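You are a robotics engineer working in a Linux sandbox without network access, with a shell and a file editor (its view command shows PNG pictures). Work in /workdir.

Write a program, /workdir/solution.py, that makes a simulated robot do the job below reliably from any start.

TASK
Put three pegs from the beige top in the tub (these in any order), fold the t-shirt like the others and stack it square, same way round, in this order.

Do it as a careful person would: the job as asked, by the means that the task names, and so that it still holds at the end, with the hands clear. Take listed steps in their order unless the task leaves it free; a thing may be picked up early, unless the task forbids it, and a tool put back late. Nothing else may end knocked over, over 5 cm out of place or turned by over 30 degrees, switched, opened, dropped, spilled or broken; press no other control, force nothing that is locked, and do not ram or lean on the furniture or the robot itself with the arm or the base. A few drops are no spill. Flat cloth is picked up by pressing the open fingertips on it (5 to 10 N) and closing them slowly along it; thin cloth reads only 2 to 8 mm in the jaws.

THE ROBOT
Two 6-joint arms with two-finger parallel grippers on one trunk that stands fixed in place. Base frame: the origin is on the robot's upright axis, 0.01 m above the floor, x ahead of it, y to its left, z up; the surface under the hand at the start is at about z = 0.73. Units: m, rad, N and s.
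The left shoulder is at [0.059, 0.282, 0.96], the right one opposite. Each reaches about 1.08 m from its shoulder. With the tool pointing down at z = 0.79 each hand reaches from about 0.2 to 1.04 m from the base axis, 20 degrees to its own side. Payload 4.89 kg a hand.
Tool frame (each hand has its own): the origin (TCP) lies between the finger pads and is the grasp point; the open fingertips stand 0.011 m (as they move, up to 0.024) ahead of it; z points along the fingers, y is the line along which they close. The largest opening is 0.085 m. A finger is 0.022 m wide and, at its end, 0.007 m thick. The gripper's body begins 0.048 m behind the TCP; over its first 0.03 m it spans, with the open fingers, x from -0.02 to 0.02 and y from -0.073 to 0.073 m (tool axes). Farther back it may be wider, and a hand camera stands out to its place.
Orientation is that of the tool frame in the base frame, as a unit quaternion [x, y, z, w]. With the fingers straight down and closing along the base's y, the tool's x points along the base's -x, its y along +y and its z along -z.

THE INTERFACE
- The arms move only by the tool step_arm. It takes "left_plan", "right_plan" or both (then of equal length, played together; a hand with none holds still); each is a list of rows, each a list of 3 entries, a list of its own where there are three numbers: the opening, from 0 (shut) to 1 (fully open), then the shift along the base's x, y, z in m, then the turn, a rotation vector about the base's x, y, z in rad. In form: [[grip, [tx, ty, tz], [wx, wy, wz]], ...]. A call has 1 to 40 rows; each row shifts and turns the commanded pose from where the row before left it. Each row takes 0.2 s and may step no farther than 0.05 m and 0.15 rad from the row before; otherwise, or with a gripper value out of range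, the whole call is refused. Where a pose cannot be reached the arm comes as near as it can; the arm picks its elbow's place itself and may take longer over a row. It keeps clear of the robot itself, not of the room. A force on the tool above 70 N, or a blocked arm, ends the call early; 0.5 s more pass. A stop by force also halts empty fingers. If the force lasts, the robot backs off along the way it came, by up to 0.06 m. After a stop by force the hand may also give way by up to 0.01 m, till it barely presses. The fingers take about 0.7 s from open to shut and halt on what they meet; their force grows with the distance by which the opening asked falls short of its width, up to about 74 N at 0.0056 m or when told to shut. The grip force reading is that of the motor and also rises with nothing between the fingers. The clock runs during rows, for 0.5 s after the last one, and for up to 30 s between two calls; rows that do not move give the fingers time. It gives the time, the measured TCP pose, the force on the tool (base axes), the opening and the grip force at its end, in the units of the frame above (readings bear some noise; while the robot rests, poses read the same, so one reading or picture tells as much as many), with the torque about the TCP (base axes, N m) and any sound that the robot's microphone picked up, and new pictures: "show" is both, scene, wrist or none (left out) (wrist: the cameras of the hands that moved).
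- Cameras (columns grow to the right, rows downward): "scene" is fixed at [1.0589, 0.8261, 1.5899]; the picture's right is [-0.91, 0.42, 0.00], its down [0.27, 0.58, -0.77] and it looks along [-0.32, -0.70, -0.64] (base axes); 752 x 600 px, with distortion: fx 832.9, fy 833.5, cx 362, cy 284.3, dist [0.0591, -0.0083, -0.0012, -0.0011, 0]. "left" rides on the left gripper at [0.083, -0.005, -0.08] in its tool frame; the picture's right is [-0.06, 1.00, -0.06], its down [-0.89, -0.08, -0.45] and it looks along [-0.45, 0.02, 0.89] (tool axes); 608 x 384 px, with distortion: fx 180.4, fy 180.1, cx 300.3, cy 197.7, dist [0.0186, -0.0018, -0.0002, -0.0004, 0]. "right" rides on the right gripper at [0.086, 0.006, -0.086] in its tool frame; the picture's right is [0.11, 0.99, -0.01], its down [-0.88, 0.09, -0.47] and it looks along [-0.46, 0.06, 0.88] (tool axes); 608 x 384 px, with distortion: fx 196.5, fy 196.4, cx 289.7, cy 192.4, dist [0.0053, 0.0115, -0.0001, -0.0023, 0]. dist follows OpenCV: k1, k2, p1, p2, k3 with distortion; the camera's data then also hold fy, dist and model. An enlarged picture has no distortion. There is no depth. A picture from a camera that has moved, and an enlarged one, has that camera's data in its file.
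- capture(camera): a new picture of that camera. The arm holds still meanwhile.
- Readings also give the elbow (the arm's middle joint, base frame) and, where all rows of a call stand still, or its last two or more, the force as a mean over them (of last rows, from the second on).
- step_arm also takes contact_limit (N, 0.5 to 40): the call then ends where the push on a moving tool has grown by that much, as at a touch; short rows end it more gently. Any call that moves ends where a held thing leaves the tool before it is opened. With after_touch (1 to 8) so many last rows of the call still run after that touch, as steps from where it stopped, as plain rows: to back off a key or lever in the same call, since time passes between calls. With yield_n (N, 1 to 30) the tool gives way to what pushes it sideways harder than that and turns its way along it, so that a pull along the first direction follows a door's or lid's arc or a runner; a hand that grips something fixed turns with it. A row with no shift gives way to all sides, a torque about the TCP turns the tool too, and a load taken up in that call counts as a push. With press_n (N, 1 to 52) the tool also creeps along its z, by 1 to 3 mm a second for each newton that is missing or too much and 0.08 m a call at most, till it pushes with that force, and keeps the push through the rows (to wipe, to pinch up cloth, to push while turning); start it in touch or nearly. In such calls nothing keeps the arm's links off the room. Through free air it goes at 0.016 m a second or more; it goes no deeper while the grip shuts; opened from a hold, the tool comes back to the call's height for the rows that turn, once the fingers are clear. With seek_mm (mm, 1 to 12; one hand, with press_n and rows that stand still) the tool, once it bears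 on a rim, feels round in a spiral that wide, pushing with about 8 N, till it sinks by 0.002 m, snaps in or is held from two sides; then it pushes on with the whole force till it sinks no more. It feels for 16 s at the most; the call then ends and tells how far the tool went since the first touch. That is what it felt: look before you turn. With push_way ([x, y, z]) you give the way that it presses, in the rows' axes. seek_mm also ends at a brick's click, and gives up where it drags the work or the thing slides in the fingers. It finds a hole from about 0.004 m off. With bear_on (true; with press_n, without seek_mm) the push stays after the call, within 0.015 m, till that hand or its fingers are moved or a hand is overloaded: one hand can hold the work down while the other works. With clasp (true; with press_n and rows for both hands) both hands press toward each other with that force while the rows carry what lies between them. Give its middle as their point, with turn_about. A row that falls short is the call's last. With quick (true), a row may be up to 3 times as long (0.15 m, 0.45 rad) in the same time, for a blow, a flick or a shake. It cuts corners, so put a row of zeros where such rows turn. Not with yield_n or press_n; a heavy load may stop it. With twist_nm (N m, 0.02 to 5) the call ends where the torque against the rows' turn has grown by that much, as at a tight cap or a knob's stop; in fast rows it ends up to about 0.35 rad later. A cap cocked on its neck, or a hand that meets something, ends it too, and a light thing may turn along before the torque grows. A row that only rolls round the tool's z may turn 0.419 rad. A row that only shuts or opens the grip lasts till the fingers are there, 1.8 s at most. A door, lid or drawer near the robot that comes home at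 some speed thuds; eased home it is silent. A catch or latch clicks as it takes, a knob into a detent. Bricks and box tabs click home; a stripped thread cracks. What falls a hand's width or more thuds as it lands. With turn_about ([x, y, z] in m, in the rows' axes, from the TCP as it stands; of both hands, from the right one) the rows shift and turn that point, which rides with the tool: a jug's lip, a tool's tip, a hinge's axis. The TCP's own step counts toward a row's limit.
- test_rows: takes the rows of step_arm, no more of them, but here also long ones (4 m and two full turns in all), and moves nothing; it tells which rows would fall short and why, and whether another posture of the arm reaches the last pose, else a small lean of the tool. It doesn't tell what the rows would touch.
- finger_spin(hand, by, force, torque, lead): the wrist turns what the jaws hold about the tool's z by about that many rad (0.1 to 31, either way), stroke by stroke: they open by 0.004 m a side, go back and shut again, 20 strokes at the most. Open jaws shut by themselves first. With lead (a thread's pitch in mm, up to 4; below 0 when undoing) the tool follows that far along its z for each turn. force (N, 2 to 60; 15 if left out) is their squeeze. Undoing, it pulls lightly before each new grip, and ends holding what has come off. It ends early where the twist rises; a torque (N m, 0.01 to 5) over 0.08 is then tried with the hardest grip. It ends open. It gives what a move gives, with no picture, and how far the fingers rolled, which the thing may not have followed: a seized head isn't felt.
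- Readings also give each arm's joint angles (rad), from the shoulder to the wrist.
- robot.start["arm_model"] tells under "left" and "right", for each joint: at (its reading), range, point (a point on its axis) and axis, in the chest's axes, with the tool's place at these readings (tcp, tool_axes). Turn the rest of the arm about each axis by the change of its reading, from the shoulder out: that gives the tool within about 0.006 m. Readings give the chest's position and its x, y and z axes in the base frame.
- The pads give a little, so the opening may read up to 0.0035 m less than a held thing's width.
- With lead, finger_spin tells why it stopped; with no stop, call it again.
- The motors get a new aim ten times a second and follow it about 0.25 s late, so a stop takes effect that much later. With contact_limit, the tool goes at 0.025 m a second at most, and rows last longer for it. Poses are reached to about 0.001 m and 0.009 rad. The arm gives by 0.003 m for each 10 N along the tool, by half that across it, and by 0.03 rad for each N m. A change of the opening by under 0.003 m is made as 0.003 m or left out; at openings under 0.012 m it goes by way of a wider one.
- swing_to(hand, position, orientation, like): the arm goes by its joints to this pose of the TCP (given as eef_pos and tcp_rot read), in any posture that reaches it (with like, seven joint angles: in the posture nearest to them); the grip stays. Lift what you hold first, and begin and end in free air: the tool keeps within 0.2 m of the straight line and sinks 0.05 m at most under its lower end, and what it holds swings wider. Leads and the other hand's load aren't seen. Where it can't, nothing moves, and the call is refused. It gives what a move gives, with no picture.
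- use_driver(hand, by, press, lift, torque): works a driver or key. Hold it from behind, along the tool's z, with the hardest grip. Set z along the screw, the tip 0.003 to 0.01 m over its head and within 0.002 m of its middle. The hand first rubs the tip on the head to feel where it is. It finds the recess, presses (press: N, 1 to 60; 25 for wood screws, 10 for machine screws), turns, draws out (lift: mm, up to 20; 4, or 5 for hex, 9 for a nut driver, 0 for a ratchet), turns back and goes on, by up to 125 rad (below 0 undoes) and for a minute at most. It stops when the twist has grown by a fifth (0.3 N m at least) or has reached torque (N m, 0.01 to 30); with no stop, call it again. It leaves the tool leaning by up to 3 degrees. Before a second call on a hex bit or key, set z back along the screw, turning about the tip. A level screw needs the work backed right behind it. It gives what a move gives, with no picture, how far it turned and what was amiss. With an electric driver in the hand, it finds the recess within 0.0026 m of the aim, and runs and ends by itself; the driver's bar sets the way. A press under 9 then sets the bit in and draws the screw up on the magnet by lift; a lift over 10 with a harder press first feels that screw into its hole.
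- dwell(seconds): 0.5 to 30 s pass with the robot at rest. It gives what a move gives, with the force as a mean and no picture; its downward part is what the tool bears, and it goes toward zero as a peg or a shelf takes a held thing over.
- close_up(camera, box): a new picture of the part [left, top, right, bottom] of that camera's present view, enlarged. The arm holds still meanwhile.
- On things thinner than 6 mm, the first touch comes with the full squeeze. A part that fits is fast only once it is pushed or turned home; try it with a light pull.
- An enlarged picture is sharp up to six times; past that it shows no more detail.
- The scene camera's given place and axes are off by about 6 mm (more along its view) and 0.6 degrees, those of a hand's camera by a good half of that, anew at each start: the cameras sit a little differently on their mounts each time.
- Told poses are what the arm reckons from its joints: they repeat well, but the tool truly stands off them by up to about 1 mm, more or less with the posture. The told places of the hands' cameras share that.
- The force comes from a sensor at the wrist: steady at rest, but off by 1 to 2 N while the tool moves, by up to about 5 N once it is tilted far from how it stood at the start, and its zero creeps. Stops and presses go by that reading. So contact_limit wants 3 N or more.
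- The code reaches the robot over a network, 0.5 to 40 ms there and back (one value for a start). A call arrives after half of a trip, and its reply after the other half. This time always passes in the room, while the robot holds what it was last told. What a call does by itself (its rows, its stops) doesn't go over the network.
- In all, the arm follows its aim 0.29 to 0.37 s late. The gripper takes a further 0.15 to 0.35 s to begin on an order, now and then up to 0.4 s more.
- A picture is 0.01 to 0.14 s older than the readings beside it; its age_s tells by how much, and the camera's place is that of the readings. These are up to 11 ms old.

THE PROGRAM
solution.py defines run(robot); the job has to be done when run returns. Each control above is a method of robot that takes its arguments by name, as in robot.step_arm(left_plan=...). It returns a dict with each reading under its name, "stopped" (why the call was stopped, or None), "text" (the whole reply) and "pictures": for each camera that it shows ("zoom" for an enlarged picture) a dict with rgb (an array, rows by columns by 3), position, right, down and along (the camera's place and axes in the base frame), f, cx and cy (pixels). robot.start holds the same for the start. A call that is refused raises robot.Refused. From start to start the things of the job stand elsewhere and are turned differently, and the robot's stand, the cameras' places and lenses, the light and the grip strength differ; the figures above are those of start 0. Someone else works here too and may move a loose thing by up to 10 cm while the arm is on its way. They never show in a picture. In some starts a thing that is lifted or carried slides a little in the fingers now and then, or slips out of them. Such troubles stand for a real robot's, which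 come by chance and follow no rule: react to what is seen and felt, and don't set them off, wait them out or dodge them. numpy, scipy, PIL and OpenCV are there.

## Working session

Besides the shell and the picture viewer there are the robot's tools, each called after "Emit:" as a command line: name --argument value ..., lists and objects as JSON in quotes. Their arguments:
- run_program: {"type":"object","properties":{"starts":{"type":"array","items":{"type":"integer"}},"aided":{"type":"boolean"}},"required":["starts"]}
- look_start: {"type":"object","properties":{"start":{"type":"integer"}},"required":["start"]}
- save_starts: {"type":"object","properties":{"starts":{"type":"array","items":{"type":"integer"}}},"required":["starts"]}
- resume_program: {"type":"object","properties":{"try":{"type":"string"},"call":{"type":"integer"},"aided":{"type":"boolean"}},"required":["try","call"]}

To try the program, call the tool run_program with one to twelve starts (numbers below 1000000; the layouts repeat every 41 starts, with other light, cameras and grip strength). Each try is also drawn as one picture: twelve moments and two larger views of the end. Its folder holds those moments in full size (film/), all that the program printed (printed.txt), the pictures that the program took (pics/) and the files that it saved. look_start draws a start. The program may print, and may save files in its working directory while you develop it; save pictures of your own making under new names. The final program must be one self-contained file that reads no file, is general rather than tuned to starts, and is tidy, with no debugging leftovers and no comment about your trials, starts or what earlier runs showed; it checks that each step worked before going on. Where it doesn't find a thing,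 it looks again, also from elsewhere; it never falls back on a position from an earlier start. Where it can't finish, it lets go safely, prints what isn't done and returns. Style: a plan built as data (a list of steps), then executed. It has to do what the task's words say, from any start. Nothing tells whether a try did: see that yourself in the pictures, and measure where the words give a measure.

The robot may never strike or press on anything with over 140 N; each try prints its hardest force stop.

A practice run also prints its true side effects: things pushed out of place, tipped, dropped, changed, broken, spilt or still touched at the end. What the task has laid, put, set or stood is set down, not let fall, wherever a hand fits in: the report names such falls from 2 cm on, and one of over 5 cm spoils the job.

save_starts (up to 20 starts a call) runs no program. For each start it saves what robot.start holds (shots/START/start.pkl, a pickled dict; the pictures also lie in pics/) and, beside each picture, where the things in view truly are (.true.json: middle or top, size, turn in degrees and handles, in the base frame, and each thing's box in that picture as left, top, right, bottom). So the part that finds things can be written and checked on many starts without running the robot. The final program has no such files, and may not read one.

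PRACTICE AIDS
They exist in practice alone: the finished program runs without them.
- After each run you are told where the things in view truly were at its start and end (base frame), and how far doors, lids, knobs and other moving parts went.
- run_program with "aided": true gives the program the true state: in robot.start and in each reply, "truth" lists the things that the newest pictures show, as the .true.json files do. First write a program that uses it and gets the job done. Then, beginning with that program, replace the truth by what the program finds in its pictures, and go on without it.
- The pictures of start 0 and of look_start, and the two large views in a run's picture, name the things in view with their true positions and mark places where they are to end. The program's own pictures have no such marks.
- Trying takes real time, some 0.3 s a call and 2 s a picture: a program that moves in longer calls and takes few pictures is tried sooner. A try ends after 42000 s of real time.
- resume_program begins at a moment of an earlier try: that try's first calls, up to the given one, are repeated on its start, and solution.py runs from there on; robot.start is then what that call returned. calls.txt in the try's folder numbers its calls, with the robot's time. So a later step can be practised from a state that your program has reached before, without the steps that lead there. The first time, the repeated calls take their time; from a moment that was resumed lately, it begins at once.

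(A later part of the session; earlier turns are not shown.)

```bash
cd /workdir && cat src/d_job.py | head -c 29000
```

```text
# ---------------------------------------------------------------- the job

PEGS = 3
TUB_HEIGHT = 0.03
PILE_HEIGHT = 0.036
HEM_GRIP = HALF_BODY - 0.02     # each hand holds the hem this far from its middle
OVERHANG = 0.046                # the folded shirt is slid this far over the table's edge
SLIDE_OFF = 0.035               # opened fingers slide this far to leave an edge
K = dict(hem_in=0.012, hem_gap=0.024, hem_z=0.016, drag_h=0.2, drag_v=0.08, top_w=0.075, hem_w=0.07, cuff_u=0.135, side_h=0.0, side_v=0.14,
         tilt=0.05, land=-0.046, half_h=0.15, skew=0.0, pitch=0.0, nose=0.0, probe=True, comb_h=0.003)


class Job:
    def __init__(self, robot):
        self.arms = Arms(robot)
        self.z = 0.74           # the table's height, until it has been felt
        self.table = None       # origin on the near edge, u across the table
        self.shirt_at = None
        self.tub = None
        self.pile = None
        self.lie = None         # the turned shirt: origin at its near end, u along it
        self.packet = None      # the folded shirt

    # ------------------------------------------------------------ looking

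    def travel(self, hand, pose, gap=None):
        return self.arms.travel(hand, pose, self.z + 0.09, gap)

    def view(self, hand, points, height, zoom=True):
        z, centre = self.z + height, (points.min(0) + points.max(0)) / 2
        picture = self.arms.picture(hand, points if zoom else None, z)
        half = np.ptp(points, axis=0).max() / 2 + 0.1
        return TopView(picture, self.arms.mounts[hand], centre, z, half, table=self.table)

    def look(self, points, height=0.003, zoom=True, **wishes):
        """A top view of the region round the points, taken from above them."""
        hand, pose = self.arms.viewpoint(points, self.z + height, **wishes)
        self.travel(hand, pose)
        return self.view(hand, points, height, zoom)

    def find(self, thing, points, height=0.003, **wishes):
        """Looks till a thing shows whole: first where it is expected, then round about."""
        middle = points.mean(0)
        elsewhere = [Frame(middle, 0).box(-0.2, 0.2, y - 0.25, y + 0.25) for y in (0, 0.2, -0.2)]
        for attempt in range(6):
            view = self.look(points, height, zoom=attempt == 0, **wishes)
            blob = getattr(view, thing)()
            if view.whole(blob):
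                return view, blob
            wishes = {"hands": wishes.get("hands", HANDS)}
            if blob is not None:
                box = bounding_box(view.xy[blob], 0.0)
                u, v = box.length / 2 + 0.05, box.width / 2 + 0.05
                points = box.frame.box(-u, u, -v, v)
            elif elsewhere:
                points = elsewhere.pop(0)
        raise Trouble(f"the {thing} cannot be seen")

    def find_tub(self, near, **wishes):
        view, blob = self.find("tub", Frame(near, self.table.yaw).box(-0.1, 0.1, -0.1, 0.1), TUB_HEIGHT, **wishes)
        self.tub = fit_box(view.outline(blob), self.tub.frame.yaw if self.tub else self.table.yaw)
        return view

    def find_pile(self, near):
        region = Frame(near, self.table.yaw).box(-0.14, 0.14, -0.14, 0.14)
        self.pile = fit_pile(*self.find("pile", region, PILE_HEIGHT - 0.006, hands=("right",)))

    def find_edge(self, guess, depth, turns, above):
        for rise in (0.26, 0.34, 0.42):
            view = self.look(guess.box(-depth, 0.02, -0.22, 0.22), 0, zoom=False, above=above, lowest=rise)
            edge = find_table_edge(view, guess, depth, turns)
            if edge:
                return edge
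        raise Trouble("the table's edge cannot be seen")

    def survey(self):
        """Finds the table's edges and height, trues the cameras and finds tub and pile."""
        ahead = Frame((0.83, self.arms.pose("right")[1] + 0.08), 0)
        view, blob = self.find("shirt", ahead.box(-0.26, 0.24, -0.3, 0.3))
        self.shirt_at = view.xy[blob].mean(0)
        hem = Frame((view.xy[blob][:, 0].min(), self.shirt_at[1]), 0)
        turns = np.radians(np.arange(-25, 25.1, 0.5))
        self.table = self.find_edge(hem.moved(0.06), 0.2, turns, hem.at(0.04, 0))
        self.feel_table()
        for hand in HANDS:
            self.true_camera(hand)
        self.table = self.find_edge(self.table.moved(0.04), 0.1, turns / 5, self.table.at(0.04, 0))
        self.arms.fence = self.find_edge(self.table.moved(0.25, -0.42, np.pi / 2), 0.3, [0], self.table.at(0.2, -0.2))
        note("fence", self.table.local(self.arms.fence.origin))
        self.find_pile(self.shirt_at - 0.32 * self.table.v)
        self.find_tub(self.shirt_at + 0.29 * self.table.v)

    def feel_table(self):
        view = self.look(self.table.box(0, 0.2, 0, 0.36), zoom=False)
        bare = view.on_table & (np.abs(view.warm) < 0.12) & (np.abs(view.cool) < 0.12) & (view.light > -0.6)
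        room = ndimage.distance_transform_edt(view.morph(bare, cv2.MORPH_CLOSE, 0.003)) * view.cell
        detour = np.linalg.norm(view.xy - self.table.at(0.05, 0.2), axis=-1)
        spot = view.xy[np.unravel_index(np.argmax(np.minimum(room, 0.045) - 0.1 * detour), room.shape)]
        hand, pose = self.handiest(lambda hand: make_pose(spot, self.z + 0.035, 0))
        self.travel(hand, pose, gap=0.0)
        if not self.arms.move(hand, shifted(pose, z=-0.07), speed=0.02, contact_limit=4):
            raise Trouble("the table was not felt")
        self.z = self.arms.pose(hand)[2] - 0.001

    def true_camera(self, hand):
        centre = self.table.at(0.1, 0.08 if hand == "left" else -0.02)
        region = Frame(centre, self.table.yaw).box(-0.07, 0.07, -0.11, 0.11)
        pictures = []
        for yaw, lowest in ((-1.6, 0.24), (-0.5, 0.38), (0.5, 0.2), (1.6, 0.3)):
            self.travel(*self.arms.viewpoint(region, self.z, (hand,), yaws=[yaw * SIDE[hand]], lowest=lowest))
            pictures.append(self.arms.raw_picture(hand))
        self.arms.mounts[hand].calibrate(pictures, centre, self.z + 0.005, self.table)

    @staticmethod
    def handiest(pose_for):
        """The hand that has to stretch least for its pose, and that pose."""
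        return min(((hand, pose_for(hand)) for hand in HANDS), key=lambda pair: pose_stretch(*pair))

    # ------------------------------------------------------------ pegs

    def stow_pegs(self):
        laid = 0
        for _ in range(10):
            inside = find_springs(self.find_tub(self.tub.frame.origin), self.tub)
            note("springs", len(inside), "laid", laid)
            if min(laid, len(inside)) >= PEGS:
                return
            peg = self.loose_peg()
            if peg is None:
                break
            hand = min(HANDS, key=lambda hand: max(length(place - shoulder(hand)[:2])
                                                   for place in (peg.origin, self.tub.frame.origin)))
            taken = self.tub.frame.local(inside)[:, 0]
            slot = max((0.021, 0.0, -0.021), key=lambda u: np.abs(taken - u).min(initial=0.014))
            if self.take_peg(hand, peg) and self.lay_peg(hand, slot):
                laid += 1
        if peg or max(laid, len(inside)) < PEGS:
            raise Trouble("not all three pegs are in the tub")

    def loose_peg(self):
        """Looks the table over, beginning at the tub, till a peg shows."""
        start = self.table.moved(0, self.table.local(self.tub.frame.origin)[1])
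        for u, v in ((0.1, -0.08), (0.1, 0.08), (0.28, -0.14), (0.3, 0.08), (0.1, -0.28), (0.3, -0.32)):
            view = self.look(start.moved(u, v).box(-0.11, 0.11, -0.13, 0.13), 0.008)
            pegs = [peg for peg in find_pegs(view, self.tub) if start.local(peg.origin)[1] < 0.22]
            if pegs:
                return max(pegs, key=lambda peg: length(peg.origin - self.tub.frame.origin))
        return None

    def peg_pose(self, hand, xy, height, yaw):
        yaw = nearest_turn(yaw, -SIDE[hand] * 0.9)
        pose = leaned(hand, make_pose(xy, self.z + 0.06, yaw), heading(yaw), most=0.3)
        pose[2] = self.z + height + FINGER / 2 * np.sin(length(pose[4:]))
        return leaned(hand, pose)

    def take_peg(self, hand, peg):
        for _ in range(3):
            over = leaned(hand, shifted(self.peg_pose(hand, peg.origin, 0, peg.yaw), z=0.09))
            self.travel(hand, over, gap=0.026)
            view = self.view(hand, peg.box(-0.06, 0.06, -0.08, 0.08), 0.008)
            seen = min(find_pegs(view, self.tub), key=lambda bar: length(bar.origin - peg.origin), default=None)
            if seen is None:
                return False
            peg, strayed = seen, length(seen.origin - peg.origin)
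            if strayed < 0.008:
                break
        grasp = self.peg_pose(hand, peg.origin, 0.003, peg.yaw)
        self.arms.move(hand, shifted(grasp, z=0.038))
        self.arms.move(hand, grasp, speed=0.025, contact_limit=6)
        if self.arms.pose(hand)[2] < grasp[2] + 0.005:
            self.arms.set_jaws([hand], 0.007)
        self.arms.move(hand, leaned(hand, shifted(grasp, z=0.042)), speed=0.12)
        return self.holds_peg(hand)

    def holds_peg(self, hand):
        return 0.0075 < self.arms.gap(hand) < 0.02 and self.arms.reading[hand + "_grip_force"] > 3

    def lay_peg(self, hand, slot):
        """Carries the peg low over the rim and sets it on the tub's floor."""
        for _ in range(4):
            tub = self.tub
            rest = self.peg_pose(hand, tub.frame.at(slot, 0), 0.008, tub.frame.yaw + np.pi / 2)
            over = leaned(hand, shifted(rest, z=0.037))
            self.arms.move(hand, over)
            if not self.holds_peg(hand):
                return False
            view = self.view(hand, tub.corners(0.04), TUB_HEIGHT, zoom=False)
            yellow = view.morph(view.yellow, cv2.MORPH_OPEN, 0.012)
            within, astray = (view.area(yellow & where) for where in (
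                view.inside(tub.corners()), ~view.inside(tub.corners(0.008))))
            note("yellow", within, astray)
            if within > 0.001 and astray < 0.1 * within:
                self.arms.move(hand, rest, speed=0.025, contact_limit=4)
                if self.arms.pose(hand)[2] < rest[2] + 0.015:
                    self.arms.set_jaws([hand], 0.019)
                    self.arms.move(hand, over, speed=0.12)
                    return True
                self.arms.move(hand, over, speed=0.12)
            self.find_tub(tub.frame.origin, hands=(hand,))
        raise Trouble("a peg could not be set in the tub")

    # ------------------------------------------------------------ handling cloth

    def pinch_pose(self, hand, xy, closing, near_yaw=0.0, dip=0.0):
        """Fingertips on the cloth, the jaws closing along a way; dip lowers the hind finger."""
        yaw = nearest_turn(bearing(closing) + np.pi / 2, near_yaw)
        pose = leaned(hand, make_pose(xy, self.z + 0.004, yaw, dip * closing), heading(yaw), span=STRETCH - 0.015)
        return shifted(pose, z=FINGER / 2 * np.sin(length(pose[4:])))

    def pinch(self, poses, gap, toward=None):
        """Takes up cloth with each hand at its pose; tells whether all hold some."""
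        for hand in HANDS:
            if list(poses) != [hand]:
                self.arms.park(hand, self.z + 0.09)
        if len(poses) == 1:
            self.travel(*[(hand, shifted(pose, z=0.025)) for hand, pose in poses.items()][0], gap=gap)
        else:
            self.arms.follow({hand: [leaned(hand, shifted(pose, z=0.08))] for hand, pose in poses.items()}, gap=gap)
        empty = list(poses)
        for force in (6, 8, 10):
            self.arms.follow({hand: [shifted(poses[hand], z=0.006)] for hand in empty})
            self.arms.press_and_shut(empty, force, toward)
            empty = [hand for hand in empty if not self.holds_cloth(hand)]
            if not empty:
                return True
            gap += 0.006
            self.arms.follow({hand: [shifted(self.arms.pose(hand), z=0.025), shifted(poses[hand], z=0.025)]
                              for hand in empty})
            self.arms.set_jaws(empty, gap)
        self.let_go(list(poses))
        return False

    def holds_cloth(self, *hands):
        return all(0.001 < self.arms.gap(hand) < 0.015 for hand in hands)

    def let_go(self, hands, slide=(0.0, 0.0), gap=0.018):
        """Opens the jaws, slides them off the cloth's edge, which uncurls it, and rises."""
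        self.arms.set_jaws(hands, gap)
        paths = {}
        for hand in hands:
            off = leaned(hand, shifted(self.arms.pose(hand), slide))
            paths[hand] = [off, leaned(hand, shifted(off, z=0.06), most=1.0)]
        self.arms.follow(paths, speed=0.12)

    def slide(self, spot, height, shift):
        """Slides the shirt over the table under the open fingertips."""
        hand, _ = self.handiest(lambda hand: make_pose(spot + shift / 2, self.z, 0))
        lean = max((self.pinch_pose(hand, xy, self.lie.v)[4:] for xy in (spot, spot + shift)), key=length)
        over = make_pose(spot, self.z + height, self.lie.yaw, lean)
        self.travel(hand, over, gap=0.07)
        self.arms.move(hand, shifted(over, z=-height - 0.01), speed=0.025, contact_limit=3)
        end = shifted(self.arms.pose(hand), shift)
        self.arms.move(hand, end, leaned(hand, shifted(end, z=0.06)), speed=0.07)
        self.lie = Frame(self.lie.origin + shift, self.lie.yaw)

    def comb(self, start, end):
        """Draws the fingertips along just above flat cloth, which rolls open a flap lying on it."""
        way = Frame(start, bearing(end - start))
        hand, _ = self.handiest(lambda hand: make_pose((start + end) / 2, self.z, 0))
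        first, last = (shifted(self.pinch_pose(hand, xy, way.v), z=K["comb_h"]) for xy in (start, end))
        self.travel(hand, shifted(first, z=0.03), gap=0.012)
        self.arms.move(hand, first, last, leaned(hand, shifted(last, z=0.06)), speed=0.1)

    def room(self, frame, side, near, far):
        """How far the table is free of tub and pile to one side of a frame's u axis."""
        u, v = frame.local(np.vstack([self.tub.border(), self.pile.border()])).T
        return np.min(side * v, where=(u > near) & (u < far) & (side * v > 0), initial=0.3)

    def free_range(self, frame):
        """How far the spread shirt may shift to the right and to the left of a frame."""
        parts = ((0.03, 0.14, CUFF_TOP[1]), (0.14, 0.19, 0.2), (0.19, 0.4, HALF_BODY + 0.02))
        return [side * min(self.room(frame, side, near, far) - half for near, far, half in parts)
                for side in (-1, 1)]

    # ------------------------------------------------------------ turning the shirt over

    def look_at_front(self):
        view, blob = self.find("shirt", Frame(self.shirt_at, self.table.yaw).box(-0.22, 0.2, -0.24, 0.24),
                               above=self.shirt_at - 0.1 * self.table.u)
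        self.shirt_at = view.xy[blob].mean(0)
        return view, blob, fit_shirt(view, blob, self.table.yaw + np.pi, lower_only=True)

    def lane(self):
        """Where to lay the turned shirt: between pile and tub, near both arms."""
        lane = self.table.moved(0.025, self.table.local(self.shirt_at)[1])
        right, left = self.free_range(lane)
        note("lane", right, left)
        return lane.moved(0, max(left - 0.035, min(left - 0.01, (left + right) / 2)))

    def open_hem(self):
        """Combs out a corner of the hem that lies turned over."""
        for _ in range(4):
            view, blob, front = self.look_at_front()
            edge = view.outline(blob)
            corners = front.at(SHIRT_LENGTH, np.array([-HALF_BODY, HALF_BODY]))
            corner, fold = max(((corner, edge[np.linalg.norm(edge - corner, axis=1).argmin()]) for corner in corners),
                               key=lambda pair: length(pair[0] - pair[1]))
            depth = length(corner - fold)
            note("corner", depth)
            if depth < 0.028:
                return
            out = (corner - fold) / depth
            self.comb(fold - (depth + 0.025) * out, corner + 0.015 * out)
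        raise Trouble("the hem does not lie open")

    def take_hem(self):
        for _ in range(3):
            view, blob, front = self.look_at_front()
            edge = front.local(view.outline(blob))
            poses = {}
            for hand in HANDS:
                v = -SIDE[hand] * HEM_GRIP
                hem = spans(edge[:, ::-1], [v])[0, 1]
                poses[hand] = self.pinch_pose(hand, front.at(hem - K["hem_in"], v), front.u, -SIDE[hand] * np.pi / 2)
            if self.pinch(poses, K["hem_gap"]):
                self.arms.follow({hand: [shifted(poses[hand], z=0.07)] for hand in HANDS}, speed=0.15)
                if self.holds_cloth(*HANDS):
                    return
                self.arms.follow({hand: [shifted(poses[hand], 0.02 * front.u, 0.012)] for hand in HANDS}, speed=0.1)
                self.let_go(HANDS, 0.03 * front.u)
        raise Trouble("the hem was not caught")

    def turn_over(self):
        lane = self.lane()
        self.take_hem()

        def at(hand, u, height):
            return leaned(hand, make_pose(lane.at(u, SIDE[hand] * HEM_GRIP), self.z + height,
                                          lane.yaw - SIDE[hand] * np.pi / 2))

        def through(stations, speed):
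            self.arms.follow({hand: [at(hand, *station) for station in stations] for hand in HANDS}, speed=speed)

        end = SHIRT_LENGTH - 0.028
        while not all(reaches(hand, at(hand, end + SLIDE_OFF, 0.02)) for hand in HANDS):
            end -= 0.005
        h = K["drag_h"]
        through([(0.055, 0.15), (0.025, 0.3), (-0.105, 0.37), (-0.095, h + 0.02)], 0.2)
        through([(0.025, h), (0.155, h * 0.62), (end - 0.03, 0.03), (end, K["hem_z"])], K["drag_v"])
        self.let_go(HANDS, SLIDE_OFF * lane.u)
        self.lie = lane.moved(end + 0.028 - SHIRT_LENGTH)

    def look_at_back(self):
        """Finds how the turned shirt lies and gives its outline."""
        view, blob = self.find("shirt", self.lie.world(OUTLINE * [1.15, 1.1] - [0.03, 0]))
        self.lie = fit_shirt(view, blob, self.lie.yaw, lower_only=True)
        if view.red[view.inside(self.lie.box(0.08, SHIRT_LENGTH, -HALF_BODY, HALF_BODY))].mean() < 0.8:
            raise Trouble("the shirt does not lie spread on its face")
        return self.lie.local(view.outline(blob))

    def settle(self):
        """Slides the shirt till it lies clear of the table's edge, the tub and the pile."""
        for attempt in range(3):
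            edge = self.look_at_back()
            lie = self.lie
            margin = self.table.local(lie.at(0, np.array([-0.06, 0.06])))[:, 0].min()
            right, left = self.free_range(lie.moved(max(0.02 - margin, 0)))
            ahead = 0.025 - margin if margin < 0.008 else 0.0
            aside = min(left - 0.01, (left + right) / 2) if min(left, -right) < 0.005 else 0.0
            note("settle margin", margin, right, left)
            shift = ahead * lie.u + np.clip(aside, -0.04, 0.04) * lie.v
            if length(shift) < 0.012 or attempt == 2:
                return edge
            self.slide(lie.at(0.175, 0) + 0.07 * shift / length(shift), 0.015, shift)

    def spread_sleeves(self):
        """Combs open the cuffs that have flopped over; one that lies underneath is left as it is."""
        edge = self.look_at_back()
        for side in (1, -1):
            for reach in (0.145, 0.21, 0.21)[0 if K["probe"] else 1:]:
                cuff = spans(edge * [1, side], [0.11, K["cuff_u"]])[:, 1]
                note("cuff", side, cuff)
                if cuff.min() > 0.176:
                    break
                lie = self.lie
                reach = min(reach, self.room(lie, side, 0.08, 0.15) - 0.02)
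                self.comb(lie.at(0.108, side * 0.1), lie.at(0.115, side * reach))
                edge = self.look_at_back()
                dragged = side * lie.local(self.lie.at(0.11, 0))[1]
                note("dragged", dragged)
                if dragged > 0.015:
                    edge = self.settle()
                    break

    # ------------------------------------------------------------ folding

    def outline(self, half_width):
        """The shirt's outline in the frame it lies in."""
        view, blob = self.find("shirt", self.lie.box(-0.03, 0.39, -half_width, half_width), 0.008,
                               above=self.lie.at(0.16, 0), lowest=0.3)
        return self.lie.local(view.outline(blob))

    def fold_sides(self):
        """Turns in whatever lies beyond the fold lines, and looks after each move."""
        edge = self.outline(CUFF_TOP[1] + 0.03)
        for side, part in product((1, -1), (self.sleeve_fold, self.hem_fold)):
            for attempt in range(4):
                fold = part(side, edge * [1, side])
                if fold is None:
                    break
                if attempt == 3:
                    raise Trouble("the sides do not stay folded")
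                self.turn_in(side, *fold)
                edge = self.outline(np.abs(edge[:, 1]).max() + 0.03)
                note("strip", part.__name__, np.round(1000 * spans(edge, (0.04, 0.11, 0.18, 0.26, 0.33))).astype(int).tolist())
        strip = fit_folded(self.lie.world(edge), self.lie.yaw)
        self.lie = strip.frame.moved(-strip.length / 2)

    def hem_fold(self, side, points):
        """Where to take a hem corner that is still out, where to lay it, and how high to go."""
        u = points[points[:, 1] > 0, 0].max() - 0.025
        lower = points[(points[:, 0] > 0.27) & (points[:, 0] < u)]
        edge = lower[(lower @ [0.3, 1]).argmax()]
        if edge[1] < 0.103:
            return None
        return edge, 0.024, (u, 2 * K["hem_w"] - HALF_BODY + 0.02), 0.04

    def sleeve_fold(self, side, points):
        """The same for a sleeve, be it spread or doubled over."""
        upper = points[points[:, 0] < 0.19]
        cuff = spans(points, [K["cuff_u"]])[0, 1]
        u, v = (K["cuff_u"], cuff) if cuff > 0.115 else upper[upper[:, 1].argmax()]
        if v < 0.11:
            return None
        v = min(v, self.room(self.lie, side, u - 0.025, u + 0.025) - 0.033)
        slack = np.interp(v, (0.14, 0.19), (0.0, 0.012))
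        bite = np.clip(v - HALF_BODY, 0.014, 0.026)
        return (u, v), bite, (u, 2 * K["top_w"] - v + bite + slack), max(v - bite - 0.078, 0.045) + K["side_h"]

    def turn_in(self, side, edge, bite, goal, rise):
        """Scoops up the cloth at a point of its edge and lays it over toward the middle."""
        lie, gap = self.lie, bite + 0.01
        inward = -side * lie.v
        spot, goal = lie.at(edge[0], side * (edge[1] - bite + gap / 2)), lie.at(goal[0], side * goal[1])
        end = make_pose(goal, self.z + 0.03, lie.yaw, -0.8 * inward)
        hand = min(HANDS, key=lambda hand: max(pose_stretch(hand, make_pose(xy, self.z, 0)) for xy in (spot, goal))
                   + 0.3 * pose_stretch(hand, end))
        if not self.pinch({hand: self.pinch_pose(hand, spot, inward, dip=K["tilt"])}, gap, inward):
            return
        start = self.arms.pose(hand)
        self.arms.move(hand, *[leaned(hand, shifted(start + (end - start) * (1 - np.cos(a)) / 2, z=rise * np.sin(a)))
                               for a in np.linspace(0, np.pi, 9)[1:]], speed=K["side_v"])
        self.let_go([hand], SLIDE_OFF * inward)

    def fold_half(self):
        """Both hands draw the strip nearer by its shoulders and lay them over on the hem."""
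        def at(hand, u, height, lean=0.0):
            pose = make_pose(lie.at(u, grips[hand]), self.z + height, lie.yaw - SIDE[hand] * np.pi / 2,
                             lean * lie.u - 0.08 * SIDE[hand] * lie.v)
            return leaned(hand, leaned(hand, pose, lie.v, most=0.3 + abs(lean)), lie.u)

        for _ in range(3):
            points = self.lie.world(self.outline(0.12))
            strip = fit_folded(points, self.lie.yaw)
            lie = self.lie = strip.frame.moved(-strip.length / 2)
            margin = self.table.local(lie.origin)[0]
            if margin < 0.002:
                self.slide(lie.at(0.24, 0), 0.03, (0.025 - margin) * lie.u)
                continue
            right, left = spans(lie.local(points), [0.045])[0]
            grips = {"left": left - 0.019, "right": right + 0.019}
            if self.pinch({hand: at(hand, 0.026, 0.006, 0.03) for hand in HANDS}, 0.045):
                break
        else:
            raise Trouble("the shoulders were not caught")
        hem, h = 0.26 - margin, K["half_h"]
        note("hem planned", hem - 0.013)
        stations = [(0.02, 0.02), (hem - 0.325, 0.03), (hem - 0.265, 0.11), (hem - 0.2, h), (hem - 0.14, h, -0.1),
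                    (hem - 0.075, 0.8 * h, -0.3), (hem + K["land"] - 0.008, 0.07, -0.4), (hem + K["land"], 0.035, -0.4)]
        self.arms.follow({hand: [at(hand, *station) for station in stations] for hand in HANDS}, speed=0.12)
        self.let_go(HANDS, SLIDE_OFF * lie.u, gap=0.025)
        self.lie = lie.moved(hem - 0.15)
        self.packet = self.look_at_packet()

    def look_at_packet(self):
        view, blob = self.find("shirt", self.lie.box(-0.03, 0.21, -0.12, 0.12), 0.016, hands=("right",), lowest=0.3)
        packet = fit_folded(view.outline(blob), self.lie.yaw)
        self.lie = packet.frame.moved(-packet.length / 2)
        note("packet", packet[1:], self.table.local(self.lie.origin), self.lie.yaw - self.table.yaw)
        return packet

    # ------------------------------------------------------------ stacking

    def stacking_ways(self, overhang, skew, pitch, steep):
        """Poses to take the packet by its fold, lift it over the pile, lay it down and leave it.

        The hand is turned by skew against the packet.  It points below the level by pitch
        as it takes hold and by steep as it lets go.
        """
        def at(frame, u, height, nose_down, back=0.0):
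            level = make_pose((0, 0), 0, frame.yaw + skew - np.pi / 2, np.pi / 2 * heading(frame.yaw + skew))
            turned = pose_of(np.zeros(3), Rotation.from_rotvec([*(nose_down * frame.v), 0]) * attitude(level))
            place = frame.at(u, 0) - back * heading(frame.yaw + skew * np.cos(nose_down))
            return make_pose(place, self.z + height, nearest_turn(turned[3], level[3], 2 * np.pi), turned[4:])

        lie, pile, top = self.lie, self.pile.frame, PILE_HEIGHT
        bite = min(overhang - 0.003 - FINGER / 2 * abs(np.sin(skew)), 0.055)
        end = bite - self.packet.length / 2
        return ([at(lie, bite, 0.12, pitch, bite + 0.02), at(lie, bite, 0.014, pitch, bite + 0.02),
                 at(lie, bite, 0.014, pitch)],
                [at(lie, bite + 0.02, 0.075, pitch), at(lie, bite + 0.05, 0.185, pitch),
                 at(pile, 0.085, top + 0.15, steep - 0.22)],
                [at(pile, 0.085, top + 0.095, steep - 0.17), at(pile, 0.04, top + 0.07, steep - 0.12),
                 at(pile, end + 0.025, top + 0.04, steep), at(pile, end, top + 0.022, steep)],
                [at(pile, end, top + 0.03, steep), at(pile, end, top + 0.033, steep, bite + 0.022),
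                 at(pile, end, top + 0.1, steep, bite + 0.022), at(pile, end, top + 0.15, max(steep, 1.2), bite)])

    def stack(self):
        """Slides the fold out over the table's edge, takes it by its faces and lays it on the pile."""
        hand = "right"
        self.find_pile(self.pile.frame.origin)
        self.slide(self.lie.at(0.08, 0), 0.045, -(self.table.local(self.lie.origin)[0] + OVERHANG) * self.lie.u)
        choices = sorted(product(np.arange(-3, 3) * 0.15, (0.12, 0.27, 0.42), (0.44, 0.8, 1.15, 1.5, 1.8)),
                         key=lambda choice: np.abs(np.array(choice) - [K["skew"], K["pitch"], K["nose"]]) @ [1, 1.1, 0.7])
        for _ in range(3):
            seen = self.look_at_packet()
            self.lie = seen.frame.moved(seen.length / 2 - max(seen.length, self.packet.length - 0.006))
            overhang = -self.table.local(self.lie.origin)[0]
            if overhang < 0.025:
                self.slide(self.lie.at(0.08, 0), 0.045, (overhang - OVERHANG) * self.lie.u)
                continue
            for choice in choices:
                take, lift, lay, leave = self.stacking_ways(overhang, *choice)
                if self.arms.can_follow(hand, take + lift + lay + leave):
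                    break
            else:
                raise Trouble("the arm cannot bring the shirt to the pile")
            note("choice", choice, overhang)
            self.arms.move(hand, *take[:2], gap=OPEN)
            self.arms.move(hand, take[2], speed=0.06)
            self.arms.set_jaws([hand], 0)
            if self.holds_cloth(hand):
                break
            self.arms.set_jaws([hand], OPEN)
            self.arms.move(hand, take[1], take[0])
        else:
            raise Trouble("the folded shirt was not caught")
        self.arms.move(hand, *lift, speed=0.14)
        if not self.holds_cloth(hand):
            raise Trouble("the folded shirt slipped from the
```

```bash
cd /workdir && cat src/d_job.py | tail -c +29001; cat build.py dev/hooks.py dev/ed.py
```

```text
 fingers")
        self.arms.move(hand, *lay, speed=0.08)
        self.arms.move(hand, leave[0], speed=0.008, gap=0.05)
        self.arms.move(hand, *leave[1:], speed=0.08)

    def check_stack(self):
        pile = self.pile
        view, blob = self.find("shirt", pile.corners(0.04), PILE_HEIGHT + 0.018, hands=("right",), lowest=0.3)
        top = fit_folded(view.outline(blob), pile.frame.yaw)
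        edge = pile.frame.local(view.outline(blob))
        beyond = np.array([-edge.min(0), edge.max(0)]) - [pile.length / 2, pile.width / 2]
        note("result", np.round(top[1:], 3), np.round(1000 * beyond.T.ravel()), round(top.frame.yaw - pile.frame.yaw, 2), "pile", np.round(pile[1:], 3))
        if np.abs(beyond).max() > 0.025:
            raise Trouble("the shirt does not lie square on the pile")

    def stand_clear(self):
        """Sets down on the table whatever is still held and takes the hands away."""
        holding = [hand for hand in HANDS if self.arms.asked_gap[hand] + 0.001 < self.arms.gap(hand) < 0.02
                   and self.arms.reading[hand + "_grip_force"] > 3]
        if holding and self.table:
            poses = {hand: self.arms.pose(hand) for hand in holding}
            shift = max(0.0, *(0.2 - self.table.local(pose[:2])[0] for pose in poses.values())) * self.table.u
            self.arms.follow({hand: [leaned(hand, shifted(pose, shift, drop)) for drop in (0, self.z + 0.008 - pose[2])]
                              for hand, pose in poses.items()}, contact_limit=5)
            self.let_go(holding, gap=0.025)
        for hand in HANDS:
            self.arms.park(hand, self.z + 0.15)


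PLAN = [
    ("look the table over", Job.survey),
    ("put the three pegs in the tub", Job.stow_pegs),
    ("open out the shirt's hem", Job.open_hem),
    ("turn the shirt face down", Job.turn_over),
    ("lay it clear for folding", Job.settle),
    ("spread its sleeves", Job.spread_sleeves),
    ("fold its sides in", Job.fold_sides),
    ("fold the collar over to the hem", Job.fold_half),
    ("stack the shirt on the pile", Job.stack),
    ("make sure that it lies square", Job.check_stack),
]


def run(robot):
    job = Job(robot)
    for index, (_, step) in enumerate(PLAN):
        try:
            step(job)
        except (Trouble, robot.Refused) as trouble:
            print(f"Stopped: {trouble}. Not done: {'; '.join(name for name, _ in PLAN[index:])}.")
            break
    try:
        job.stand_clear()
    except (Trouble, robot.Refused) as trouble:
        print(f"The hands could not be taken clear: {trouble}.")
import sys,pickle,glob
# build.py final | build.py "variants dict by start" [snap] [extra files]
src=''.join(open(f).read() for f in sorted(glob.glob('/workdir/src/*.py')))
if sys.argv[1]!='final':
    V=eval(sys.argv[1]); V2={pickle.load(open(f'/workdir/shots/{i}/start.pkl','rb'))['pictures']['scene']['f']:v for i,v in V.items()}
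    assert len(V2)==len(V)
    src+=f'\nVARIANTS={V2!r}\nSNAP={len(sys.argv)>2 and sys.argv[2]=="1"}\n'+open('/workdir/dev/hooks.py').read()+''.join(open(f).read() for f in sys.argv[3:])
open('/workdir/solution.py','w').write(src); compile(src,'solution.py','exec')


# ---- development hooks
import time as _time, pickle as _pickle, sys as _sys, traceback as _tb
_run = run
class _Spy:
    def __init__(s, robot):
        s.r = robot; s.start = robot.start; s.Refused = robot.Refused; s.n = 0; s.t0 = _time.time(); s.log = open('log.txt', 'w', buffering=1); s.truth = None; s.k = 0
    def note(s, *a):
        import re; print(re.sub(r'(\d\.\d{4})\d+', r'\1', ' '.join(map(str, a)).replace('np.float64', '')), file=s.log)
    def where(s):
        return '/'.join(f.name for f in _tb.extract_stack() if hasattr(Job, f.name) and f.name not in ('travel', '__init__'))
    def __getattr__(s, name):
        def call(**k):
            w = s.where()
            cloth = name == 'step_arm' and not w.startswith(('survey', 'stow')) and 'look' not in w and w and (any(0 < k[p][-1][0] < .2 or k[p][-1][0] == 0 for p in k if p.endswith('_plan')))
            L = getattr(s.r, name)(**k); s.n += 1
            if L.get('truth'): s.truth = L['truth']
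            if name == 'step_arm':
                s.note(f"[{s.n}] {w} t={L['clock']:.1f} w={_time.time()-s.t0:.0f}", *[f"| {h[0]} {L[h+'_eef_pos']} F{L[h+'_contact_force']} g{L[h+'_finger_gap']} {L[h+'_grip_force']}" for h in HANDS if h+'_plan' in k], (L['stopped'] or '')[:150])
                if SNAP and not w.startswith(('survey', 'stow')) and 'look' not in w and any(k[p][-1][0] == 0 and L[p[:-5]+'_finger_gap'] > .0005 for p in k if p.endswith('_plan')):
                    p = s.r.capture(camera='scene')['pictures']['scene']; s.n += 1
                    cv2.imwrite(f's{s.n:03d}_{w.split("/")[0]}.jpg', p['rgb'][:, :, ::-1])
            return L
        return call
_view = Job.view
def _view2(self, hand, points, height, zoom=True):
    v = _view(self, hand, points, height, zoom); s = self.arms.robot
    im = v.rgb[:, :, ::-1].copy(); im[~v.seen] //= 2
    name = f'v{s.n:03d}_{s.where().split("/")[0]}'
    cv2.imwrite(name + '.jpg', im, [1, 93])
    _pickle.dump(dict(corner=v.corner, z=v.z, eye=v.eye, hand=hand, truth=s.truth, err={h: self.arms.mounts[h].error for h in HANDS}, z0=self.z,
        **{k: (f.origin, f.yaw) for k, f in (('table', self.table), ('back', self.lie), ('pile', self.pile and self.pile.frame), ('tub', self.tub and self.tub.frame)) if f}), open(name + '.pkl', 'wb'))
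    s.note('   view', name, hand, np.round(v.eye, 3))
    return v
Job.view = _view2
def run(robot):
    spy = _Spy(robot)
    K.update(VARIANTS.get(robot.start['pictures']['scene']['f'], {})) if 'K' in globals() else 0
    globals()['note'] = spy.note
    jobs = []; init = Job.__init__
    def init2(self, r): init(self, r); jobs.append(self)
    Job.__init__ = init2
    try: _run(spy)
    finally:
        j = jobs[0]
        spy.note('z', j.z, 'table', j.table and (j.table.origin, j.table.yaw), 'pile', j.pile and (j.pile.frame.origin, j.pile.frame.yaw, j.pile[1:]), 'err', {h: np.round(j.arms.mounts[h].error*1000, 1) for h in HANDS})
def sub(f,a,b):
    s=open(f).read(); assert s.count(a)==1,(f,a,s.count(a)); open(f,'w').write(s.replace(a,b))
def between(f,a,b,new):
    s=open(f).read(); i=s.index(a); j=s.index(b,i) if b else len(s); open(f,'w').write(s[:i]+new+s[j:])
G,S,A,J=['/workdir/src/'+n for n in ('a_geom.py','b_see.py','c_arms.py','d_job.py')]
```

```bash
cd /workdir && cat src/b_see.py
```

```text
# ---------------------------------------------------------------- seeing

# Half outline of the flat shirt: u runs from the collar's points to the hem.
SHIRT_LENGTH = 0.358
HALF_BODY = 0.135
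CUFF_TOP, CUFF_BOTTOM = np.array([0.095, 0.218]), np.array([0.168, 0.173])
HALF_OUTLINE = np.array([(0.013, 0.0), (0.011, 0.03), (0.0, 0.048), (0.012, 0.064), CUFF_TOP,
                         CUFF_BOTTOM, (0.153, HALF_BODY), (SHIRT_LENGTH, HALF_BODY)])
OUTLINE = np.vstack([HALF_OUTLINE, HALF_OUTLINE[:0:-1] * [1, -1]])


def camera_axes(picture):
    return np.array([picture["right"], picture["down"], picture["along"]])


def rays_to(picture, xy, z):
    points = np.concatenate([xy, np.full(xy.shape[:-1] + (1,), z)], -1)
    return (points - picture["position"]) @ camera_axes(picture).T


def land(picture, rays, z):
    ways, eye = rays @ camera_axes(picture), picture["position"]
    return eye[:2] + ways[:, :2] * (z - eye[2]) / ways[:, 2:]


def match_views(one, other):
    """Places of the same corners in two top views."""
    usable = one.on_table & other.on_table & ~(one.yellow | one.blue)
    usable = one.morph(usable, cv2.MORPH_ERODE, 0.04).astype(np.uint8)
    greys = [np.clip(170 * np.exp(view.light), 0, 255).astype(np.uint8) for view in (one, other)]
    greys = [np.where(one.on_table & other.on_table, grey, np.uint8(170)) for grey in greys]
    seeds = cv2.goodFeaturesToTrack(greys[0], 80, 0.12, 8, mask=usable, blockSize=7)
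    if seeds is None:
        return np.zeros((0, 2)), np.zeros((0, 2))
    moved, found, _ = cv2.calcOpticalFlowPyrLK(*greys, seeds, None, winSize=(21, 21), maxLevel=3)
    good = (found[:, 0] > 0) & (np.linalg.norm(moved - seeds, axis=-1)[:, 0] * one.cell < 0.02)
    return tuple(one.corner + one.cell * cells[good, 0, ::-1] for cells in (seeds, moved))


class Mount:
    """A hand camera as it sits on the tool."""

    def __init__(self, picture, tcp, rotation):
        back = rotation.inv()
        self.place = back.apply(picture["position"] - tcp)
        self.axes = back.apply([picture["right"], picture["down"], picture["along"]])
        self.lens = {key: picture[key] for key in ("f", "fy", "cx", "cy")}
        self.rows, self.columns = picture["rgb"].shape[:2]
        to_tips = np.array([0.014, 0, 0.026]) - self.place
        self.off_fingers = self.axes @ [to_tips[2], 0, -to_tips[0]]
        self.error = np.zeros(6)

    def corrected(self, picture, error=None):
        """The picture with the camera's shift and turn on its bracket taken out."""
        error = self.error if error is None else error
        axes = camera_axes(picture)
        right, down, along = Rotation.from_rotvec(error[3:]).as_matrix() @ axes
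        return dict(picture, position=picture["position"] + error[:3] @ axes,
                    right=right, down=down, along=along)

    def calibrate(self, pictures, centre, z, table):
        """Finds the error that makes several pictures of flat things agree."""
        for _ in range(2):
            shots = [self.corrected(picture) for picture in pictures]
            views = [TopView(shot, self, centre, z, 0.2, table=table) for shot in shots]
            matches = []
            for a, b in combinations(range(len(views)), 2):
                places = match_views(views[a], views[b])
                matches.append([(pictures[i], rays_to(shots[i], xy, z)) for i, xy in zip((a, b), places)])

            def misfit(error):
                gaps = [error / ([0.004] * 3 + [0.007] * 3)]
                for pair in matches:
                    one, other = (land(self.corrected(p, error), rays, z) for p, rays in pair)
                    gaps.append((one - other).ravel() / 0.001)
                return np.concatenate(gaps)

            self.error = optimize.least_squares(misfit, self.error, loss="soft_l1", x_scale=0.003).x
        if length(self.error[:3]) > 0.025 or length(self.error[3:]) > 0.04:
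            self.error = np.zeros(6)

    def shows(self, rays, margin):
        """Which rays (camera axes) are in the picture and clear of the fingers."""
        depth = np.maximum(rays[..., 2], 1e-6)
        column = self.lens["cx"] + self.lens["f"] * rays[..., 0] / depth
        row = self.lens["cy"] + self.lens["fy"] * rays[..., 1] / depth
        return ((column > margin) & (column < self.columns - margin) & (row > margin)
                & (row < self.rows - margin) & (rays @ self.off_fingers > 0))


class TopView:
    """A hand camera's picture laid out on a level plane, with its colours sorted."""

    def __init__(self, picture, mount, centre, z, half=0.35, cell=0.001, table=None):
        self.cell, self.z, self.eye = cell, z, picture["position"]
        self.corner = np.asarray(centre[:2]) - half
        count = int(2 * half / cell)
        self.xy = self.corner + cell * np.stack(np.indices((count, count)), -1)
        rays = rays_to(picture, self.xy, z)
        column, row = self._pixels(picture, rays)
        rows, columns = picture["rgb"].shape[:2]
        self.seen = (mount.shows(rays, -30) & (column > 1) & (column < columns - 2)
                     & (row > 1) & (row < rows - 2))
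        self.rgb = cv2.remap(picture["rgb"], column, row, cv2.INTER_CUBIC)
        self.log = np.log(cv2.GaussianBlur(self.rgb.astype(np.float32), (0, 0), 0.8) + 4)
        self.on_table = self.seen & (table.local(self.xy)[..., 0] > 0 if table
                                     else self.xy[..., 0] > 0.68)
        self._sort_colours()

    @staticmethod
    def _pixels(picture, rays):
        depth = np.maximum(rays[..., 2], 0.02)
        x, y = rays[..., 0] / depth, rays[..., 1] / depth
        k1, k2, p1, p2, k3 = picture.get("dist", np.zeros(5))
        r2 = x * x + y * y
        radial = 1 + r2 * (k1 + r2 * (k2 + r2 * k3))
        x, y = (x * radial + 2 * p1 * x * y + p2 * (r2 + 2 * x * x),
                y * radial + p1 * (r2 + 2 * y * y) + 2 * p2 * x * y)
        column = picture["cx"] + picture["f"] * x
        row = picture["cy"] + picture.get("fy", picture["f"]) * y
        return column.clip(-9, 9e3).astype(np.float32), row.clip(-9, 9e3).astype(np.float32)

    def _sort_colours(self):
        """Colours are taken relative to the table's, which cancels the camera's cast."""
        light = self.log[..., 1]
        warm, cool = self.log[..., 0] - light, self.log[..., 2] - light
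        plain = self.on_table & (np.abs(warm - 0.1) < 0.3) & (np.abs(cool + 0.2) < 0.35)
        plain = plain if plain.sum() > 50 else np.ones_like(plain)
        plain &= light > np.percentile(light[plain], 90) - 0.5
        self.warm, self.cool, self.light = (c - np.median(c[plain]) for c in (warm, cool, light))
        self.red = self.seen & (self.warm > 0.28) & (self.cool > -0.08)
        self.blue = self.seen & (self.cool - self.warm > 0.42) & (self.warm < -0.1) & (self.light > -1.5)
        self.yellow = self.seen & (self.cool < -0.5) & (self.light > -0.8)

    def disc(self, diameter):
        size = int(diameter / self.cell) | 1
        return cv2.getStructuringElement(cv2.MORPH_ELLIPSE, (size, size))

    def morph(self, mask, operation, diameter):
        return cv2.morphologyEx(mask.astype(np.uint8), operation, self.disc(diameter)) > 0

    def area(self, mask):
        return float(mask.sum()) * self.cell ** 2

    def largest(self, mask, least_area):
        labels, count = ndimage.label(mask)
        if count:
            blob = labels == 1 + np.argmax(np.bincount(labels.ravel())[1:])
            if self.area(blob) >= least_area:
                return ndimage.binary_fill_holes(blob)
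        return None

    def whole(self, blob):
        """Whether the picture shows the blob with table all round it."""
        if blob is None or blob[[0, -1]].any() or blob[:, [0, -1]].any():
            return False
        return not (self.morph(blob, cv2.MORPH_DILATE, 0.006) & ~self.seen).any()

    def outline(self, blob):
        contours, _ = cv2.findContours(blob.astype(np.uint8), cv2.RETR_EXTERNAL, cv2.CHAIN_APPROX_NONE)
        return self.corner + self.cell * max(contours, key=len)[:, 0, ::-1]

    def inside(self, polygon):
        mask = np.zeros(self.seen.shape, np.uint8)
        cells = np.round((polygon - self.corner) / self.cell).astype(np.int32)
        return cv2.fillPoly(mask, [cells[:, ::-1].copy()], 1) > 0

    def sample(self, image, points):
        cells = np.moveaxis((np.asarray(points) - self.corner) / self.cell, -1, 0)
        return ndimage.map_coordinates(image.astype(np.float32), cells, order=1)

    def shirt(self):
        """The shirt's red cloth together with the white stripes between."""
        red = self.morph(self.red, cv2.MORPH_OPEN, 0.004)
        return self.largest(self.morph(red, cv2.MORPH_CLOSE, 0.018), 0.008)

    def pile(self):
        return self.largest(self.morph(self.blue & self.on_table, cv2.MORPH_OPEN, 0.006), 0.008)

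    def tub(self):
        """The hull of the yellow, since pegs may hide parts of it."""
        yellow = self.morph(self.yellow & self.on_table, cv2.MORPH_OPEN, 0.006)
        if self.area(yellow) < 0.002:
            return None
        yellow &= self.cool < 0.7 * np.median(self.cool[yellow])
        blob = self.largest(self.morph(yellow, cv2.MORPH_OPEN, 0.004), 0.002)
        return None if blob is None else self.hull(blob)

    def hull(self, blob):
        corners = cv2.convexHull(np.argwhere(blob).astype(np.int32))[:, 0]
        return self.inside(self.corner + self.cell * corners)


def fit_box(points, yaw):
    """The smallest rectangle round the points, its u axis the one nearest to yaw."""
    angle = cv2.minAreaRect((points * 1000).astype(np.float32))[2]
    axes = Frame((0, 0), nearest_turn(np.radians(angle), yaw, np.pi / 2))
    return bounding_box(points, axes.yaw)


def bounding_box(points, yaw):
    axes = Frame((0, 0), yaw)
    low, high = axes.local(points).min(0), axes.local(points).max(0)
    return Box(Frame(axes.world((low + high) / 2), yaw), *(high - low))


def find_bars(view, wood, where):
    """Peg-shaped bars in a map of how wooden each cell looks (0 to 1), best first."""
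    wood = np.where(where, wood, 0).astype(np.float32)
    reach = int(0.04 / view.cell)
    offsets = view.cell * (np.stack(np.indices((2 * reach + 1,) * 2), -1) - reach)
    yaws = np.radians(np.arange(0, 180, 10))
    scores = []
    for yaw in yaws:
        along, across = np.abs(np.moveaxis(Frame((0, 0), yaw).local(offsets), -1, 0))
        core = (along < 0.033) & (across < 0.0055)
        flanks = (along < 0.033) & (across > 0.008) & (across < 0.013)
        scores.append(cv2.filter2D(wood, -1, core / core.sum() - 0.5 * flanks / flanks.sum()))
    best, which = np.max(scores, 0), np.argmax(scores, 0)
    bars = []
    while best.max() > 0.33:
        cell = np.unravel_index(best.argmax(), best.shape)
        frame = Frame(view.xy[cell], yaws[which[cell]])
        best[cell] = 0
        for _ in range(3):
            local = frame.local(view.xy)
            body = (np.abs(local) < [0.048, 0.011]).all(-1) & (wood > 0.4)
            if body.sum() < 20:
                break
            points = view.xy[body]
            frame = Frame(points.mean(0), bearing(np.linalg.eigh(np.cov(points.T))[1][:, 1]))
            ends = np.percentile(frame.local(points)[:, 0], [0.5, 99.5])
            frame = Frame(frame.at(ends.mean(), 0), frame.yaw)
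        else:
            if 0.05 < ends[1] - ends[0] < 0.09:
                bars.append(frame)
        best[(np.abs(frame.local(view.xy)) < [0.05, 0.011]).all(-1)] = 0
    return bars


def find_table_edge(view, guess, depth, turns):
    """The plainest straight step of colour behind a frame whose u points onto the table."""
    along = np.arange(-0.25, 0.25, 0.005)
    back = np.arange(-depth, 0.0, 0.002)
    cloth = view.morph(view.red, cv2.MORPH_DILATE, 0.012) | view.morph(view.blue & view.on_table, cv2.MORPH_DILATE, 0.04)
    best = (0.0, None)
    for turn in turns:
        frame = guess.moved(0, 0, turn)
        points = frame.at(*np.meshgrid(back, along, indexing="ij"))
        usable = view.sample(view.seen & ~cloth, points) > 0.99
        colour = np.stack([view.sample(c, points) for c in (view.light, 3 * view.warm, 3 * view.cool)], -1)
        step = np.linalg.norm(colour[4:] - colour[:-4], axis=-1)
        score = (np.minimum(step, 0.3) * (usable[4:] & usable[:-4])).mean(1)
        score = ndimage.gaussian_filter1d(score, 1.5)
        if score.max() > best[0]:
            best = (score.max(), frame.moved(back[2 + score.argmax()]))
    return best[1] if best[0] > 0.08 else None


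def fit_shirt(view, blob, yaw, lower_only=False):
    """Where the flat shirt's outline best agrees with the blob's; u runs collar to hem."""
    closed = np.vstack([OUTLINE, OUTLINE[:1]])
    marks = np.vstack([np.linspace(a, b, int(length(b - a) / 0.006) + 1, endpoint=False)
                       for a, b in zip(closed, closed[1:])])
    weight = np.where(marks[:, 0] > 0.17, 1.0, 0.15 if lower_only else 1.0)
    distance = view.cell * (ndimage.distance_transform_edt(blob) - ndimage.distance_transform_edt(~blob))
    distance = distance.astype(np.float32)
    middle = np.array([0.18, 0.0])

    def misfit(state, scale):
        gaps = view.sample(distance, Frame(state, state[2]).world(marks - middle))
        return float(weight @ (gaps ** 2 / (gaps ** 2 + scale ** 2)))

    fits = []
    for turn in (-0.4, -0.2, 0.0, 0.2, 0.4):
        state = np.append(view.xy[blob].mean(0), yaw + turn)
        for scale in (0.02, 0.005):
            simplex = state + np.vstack([np.zeros(3), np.diag([scale, scale, 5 * scale])])
            state = optimize.minimize(misfit, state, (scale,), "Nelder-Mead", options={
                "initial_simplex": simplex, "xatol": 3e-4, "fatol": 0.02}).x
        fits.append((misfit(state, 0.005), tuple(state)))
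    state = min(fits)[1]
    return Frame(Frame(state, state[2]).world(-middle), state[2])


def find_pegs(view, tub):
    """The pegs that lie on the table outside the tub."""
    wood = np.clip((view.warm - view.cool - 0.1) / 0.22, 0, 1) * (view.cool < -0.02)
    solid = view.tub()
    if solid is not None:
        near_tub = view.morph(solid, cv2.MORPH_DILATE, 0.008)
    else:
        patches = view.morph(view.yellow, cv2.MORPH_OPEN, 0.02)
        near_tub = view.inside(tub.corners(0.002)) | view.morph(patches, cv2.MORPH_DILATE, 0.008)
    return find_bars(view, wood, view.on_table & ~near_tub)


def find_springs(view, tub):
    """The pegs in the tub, known by their steel springs."""
    pale = cv2.GaussianBlur(view.log[..., 2], (0, 0), 2) - cv2.GaussianBlur(view.log[..., 2], (0, 0), 6)
    pale[~view.inside(tub.corners(-0.017))] = 0
    peaks = (pale == ndimage.maximum_filter(pale, 15)) & (pale > max(0.55 * pale.max(), 0.1))
    return view.xy[peaks]


def spans(edge, stations):
    """Least and greatest v of an outline at each u."""
    slices = [edge[np.abs(edge[:, 0] - u) < np.abs(edge[:, 0] - u).min() + 0.004, 1] for u in stations]
    return np.array([(v.min(), v.max()) for v in slices])


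def fit_folded(points, yaw):
    """The rectangle of a folded garment, laid midway between its long sides."""
    for _ in range(2):
        box = bounding_box(points, yaw)
        stations = box.length * np.linspace(-0.33, 0.33, 12)
        sides = spans(box.frame.local(points), stations)
        slope, offset = np.polyfit(stations, sides.mean(1), 1)
        yaw += slope
    return Box(box.frame.moved(0, offset, slope), box.length, np.ptp(sides, axis=1).mean())


def fit_pile(view, blob):
    """The top shirt of the pile; u runs from its fold to its collar, known by the notch."""
    points = view.outline(blob)
    first = fit_box(points, 0.0).frame.yaw

    def notch(box):
        u, v = box.frame.local(points).T
        tips = [u[(side * v > 0.03) & (side * v < 0.06)].max() for side in (1, -1)]
        return np.mean(tips) - u[np.abs(v) < 0.02].max() + 0.2 * (box.length - box.width)

    rough = max((bounding_box(points, nearest_turn(first + k * np.pi / 2, 0, 2 * np.pi))
                 for k in range(4)), key=notch)
    return fit_folded(points, rough.frame.yaw)
```

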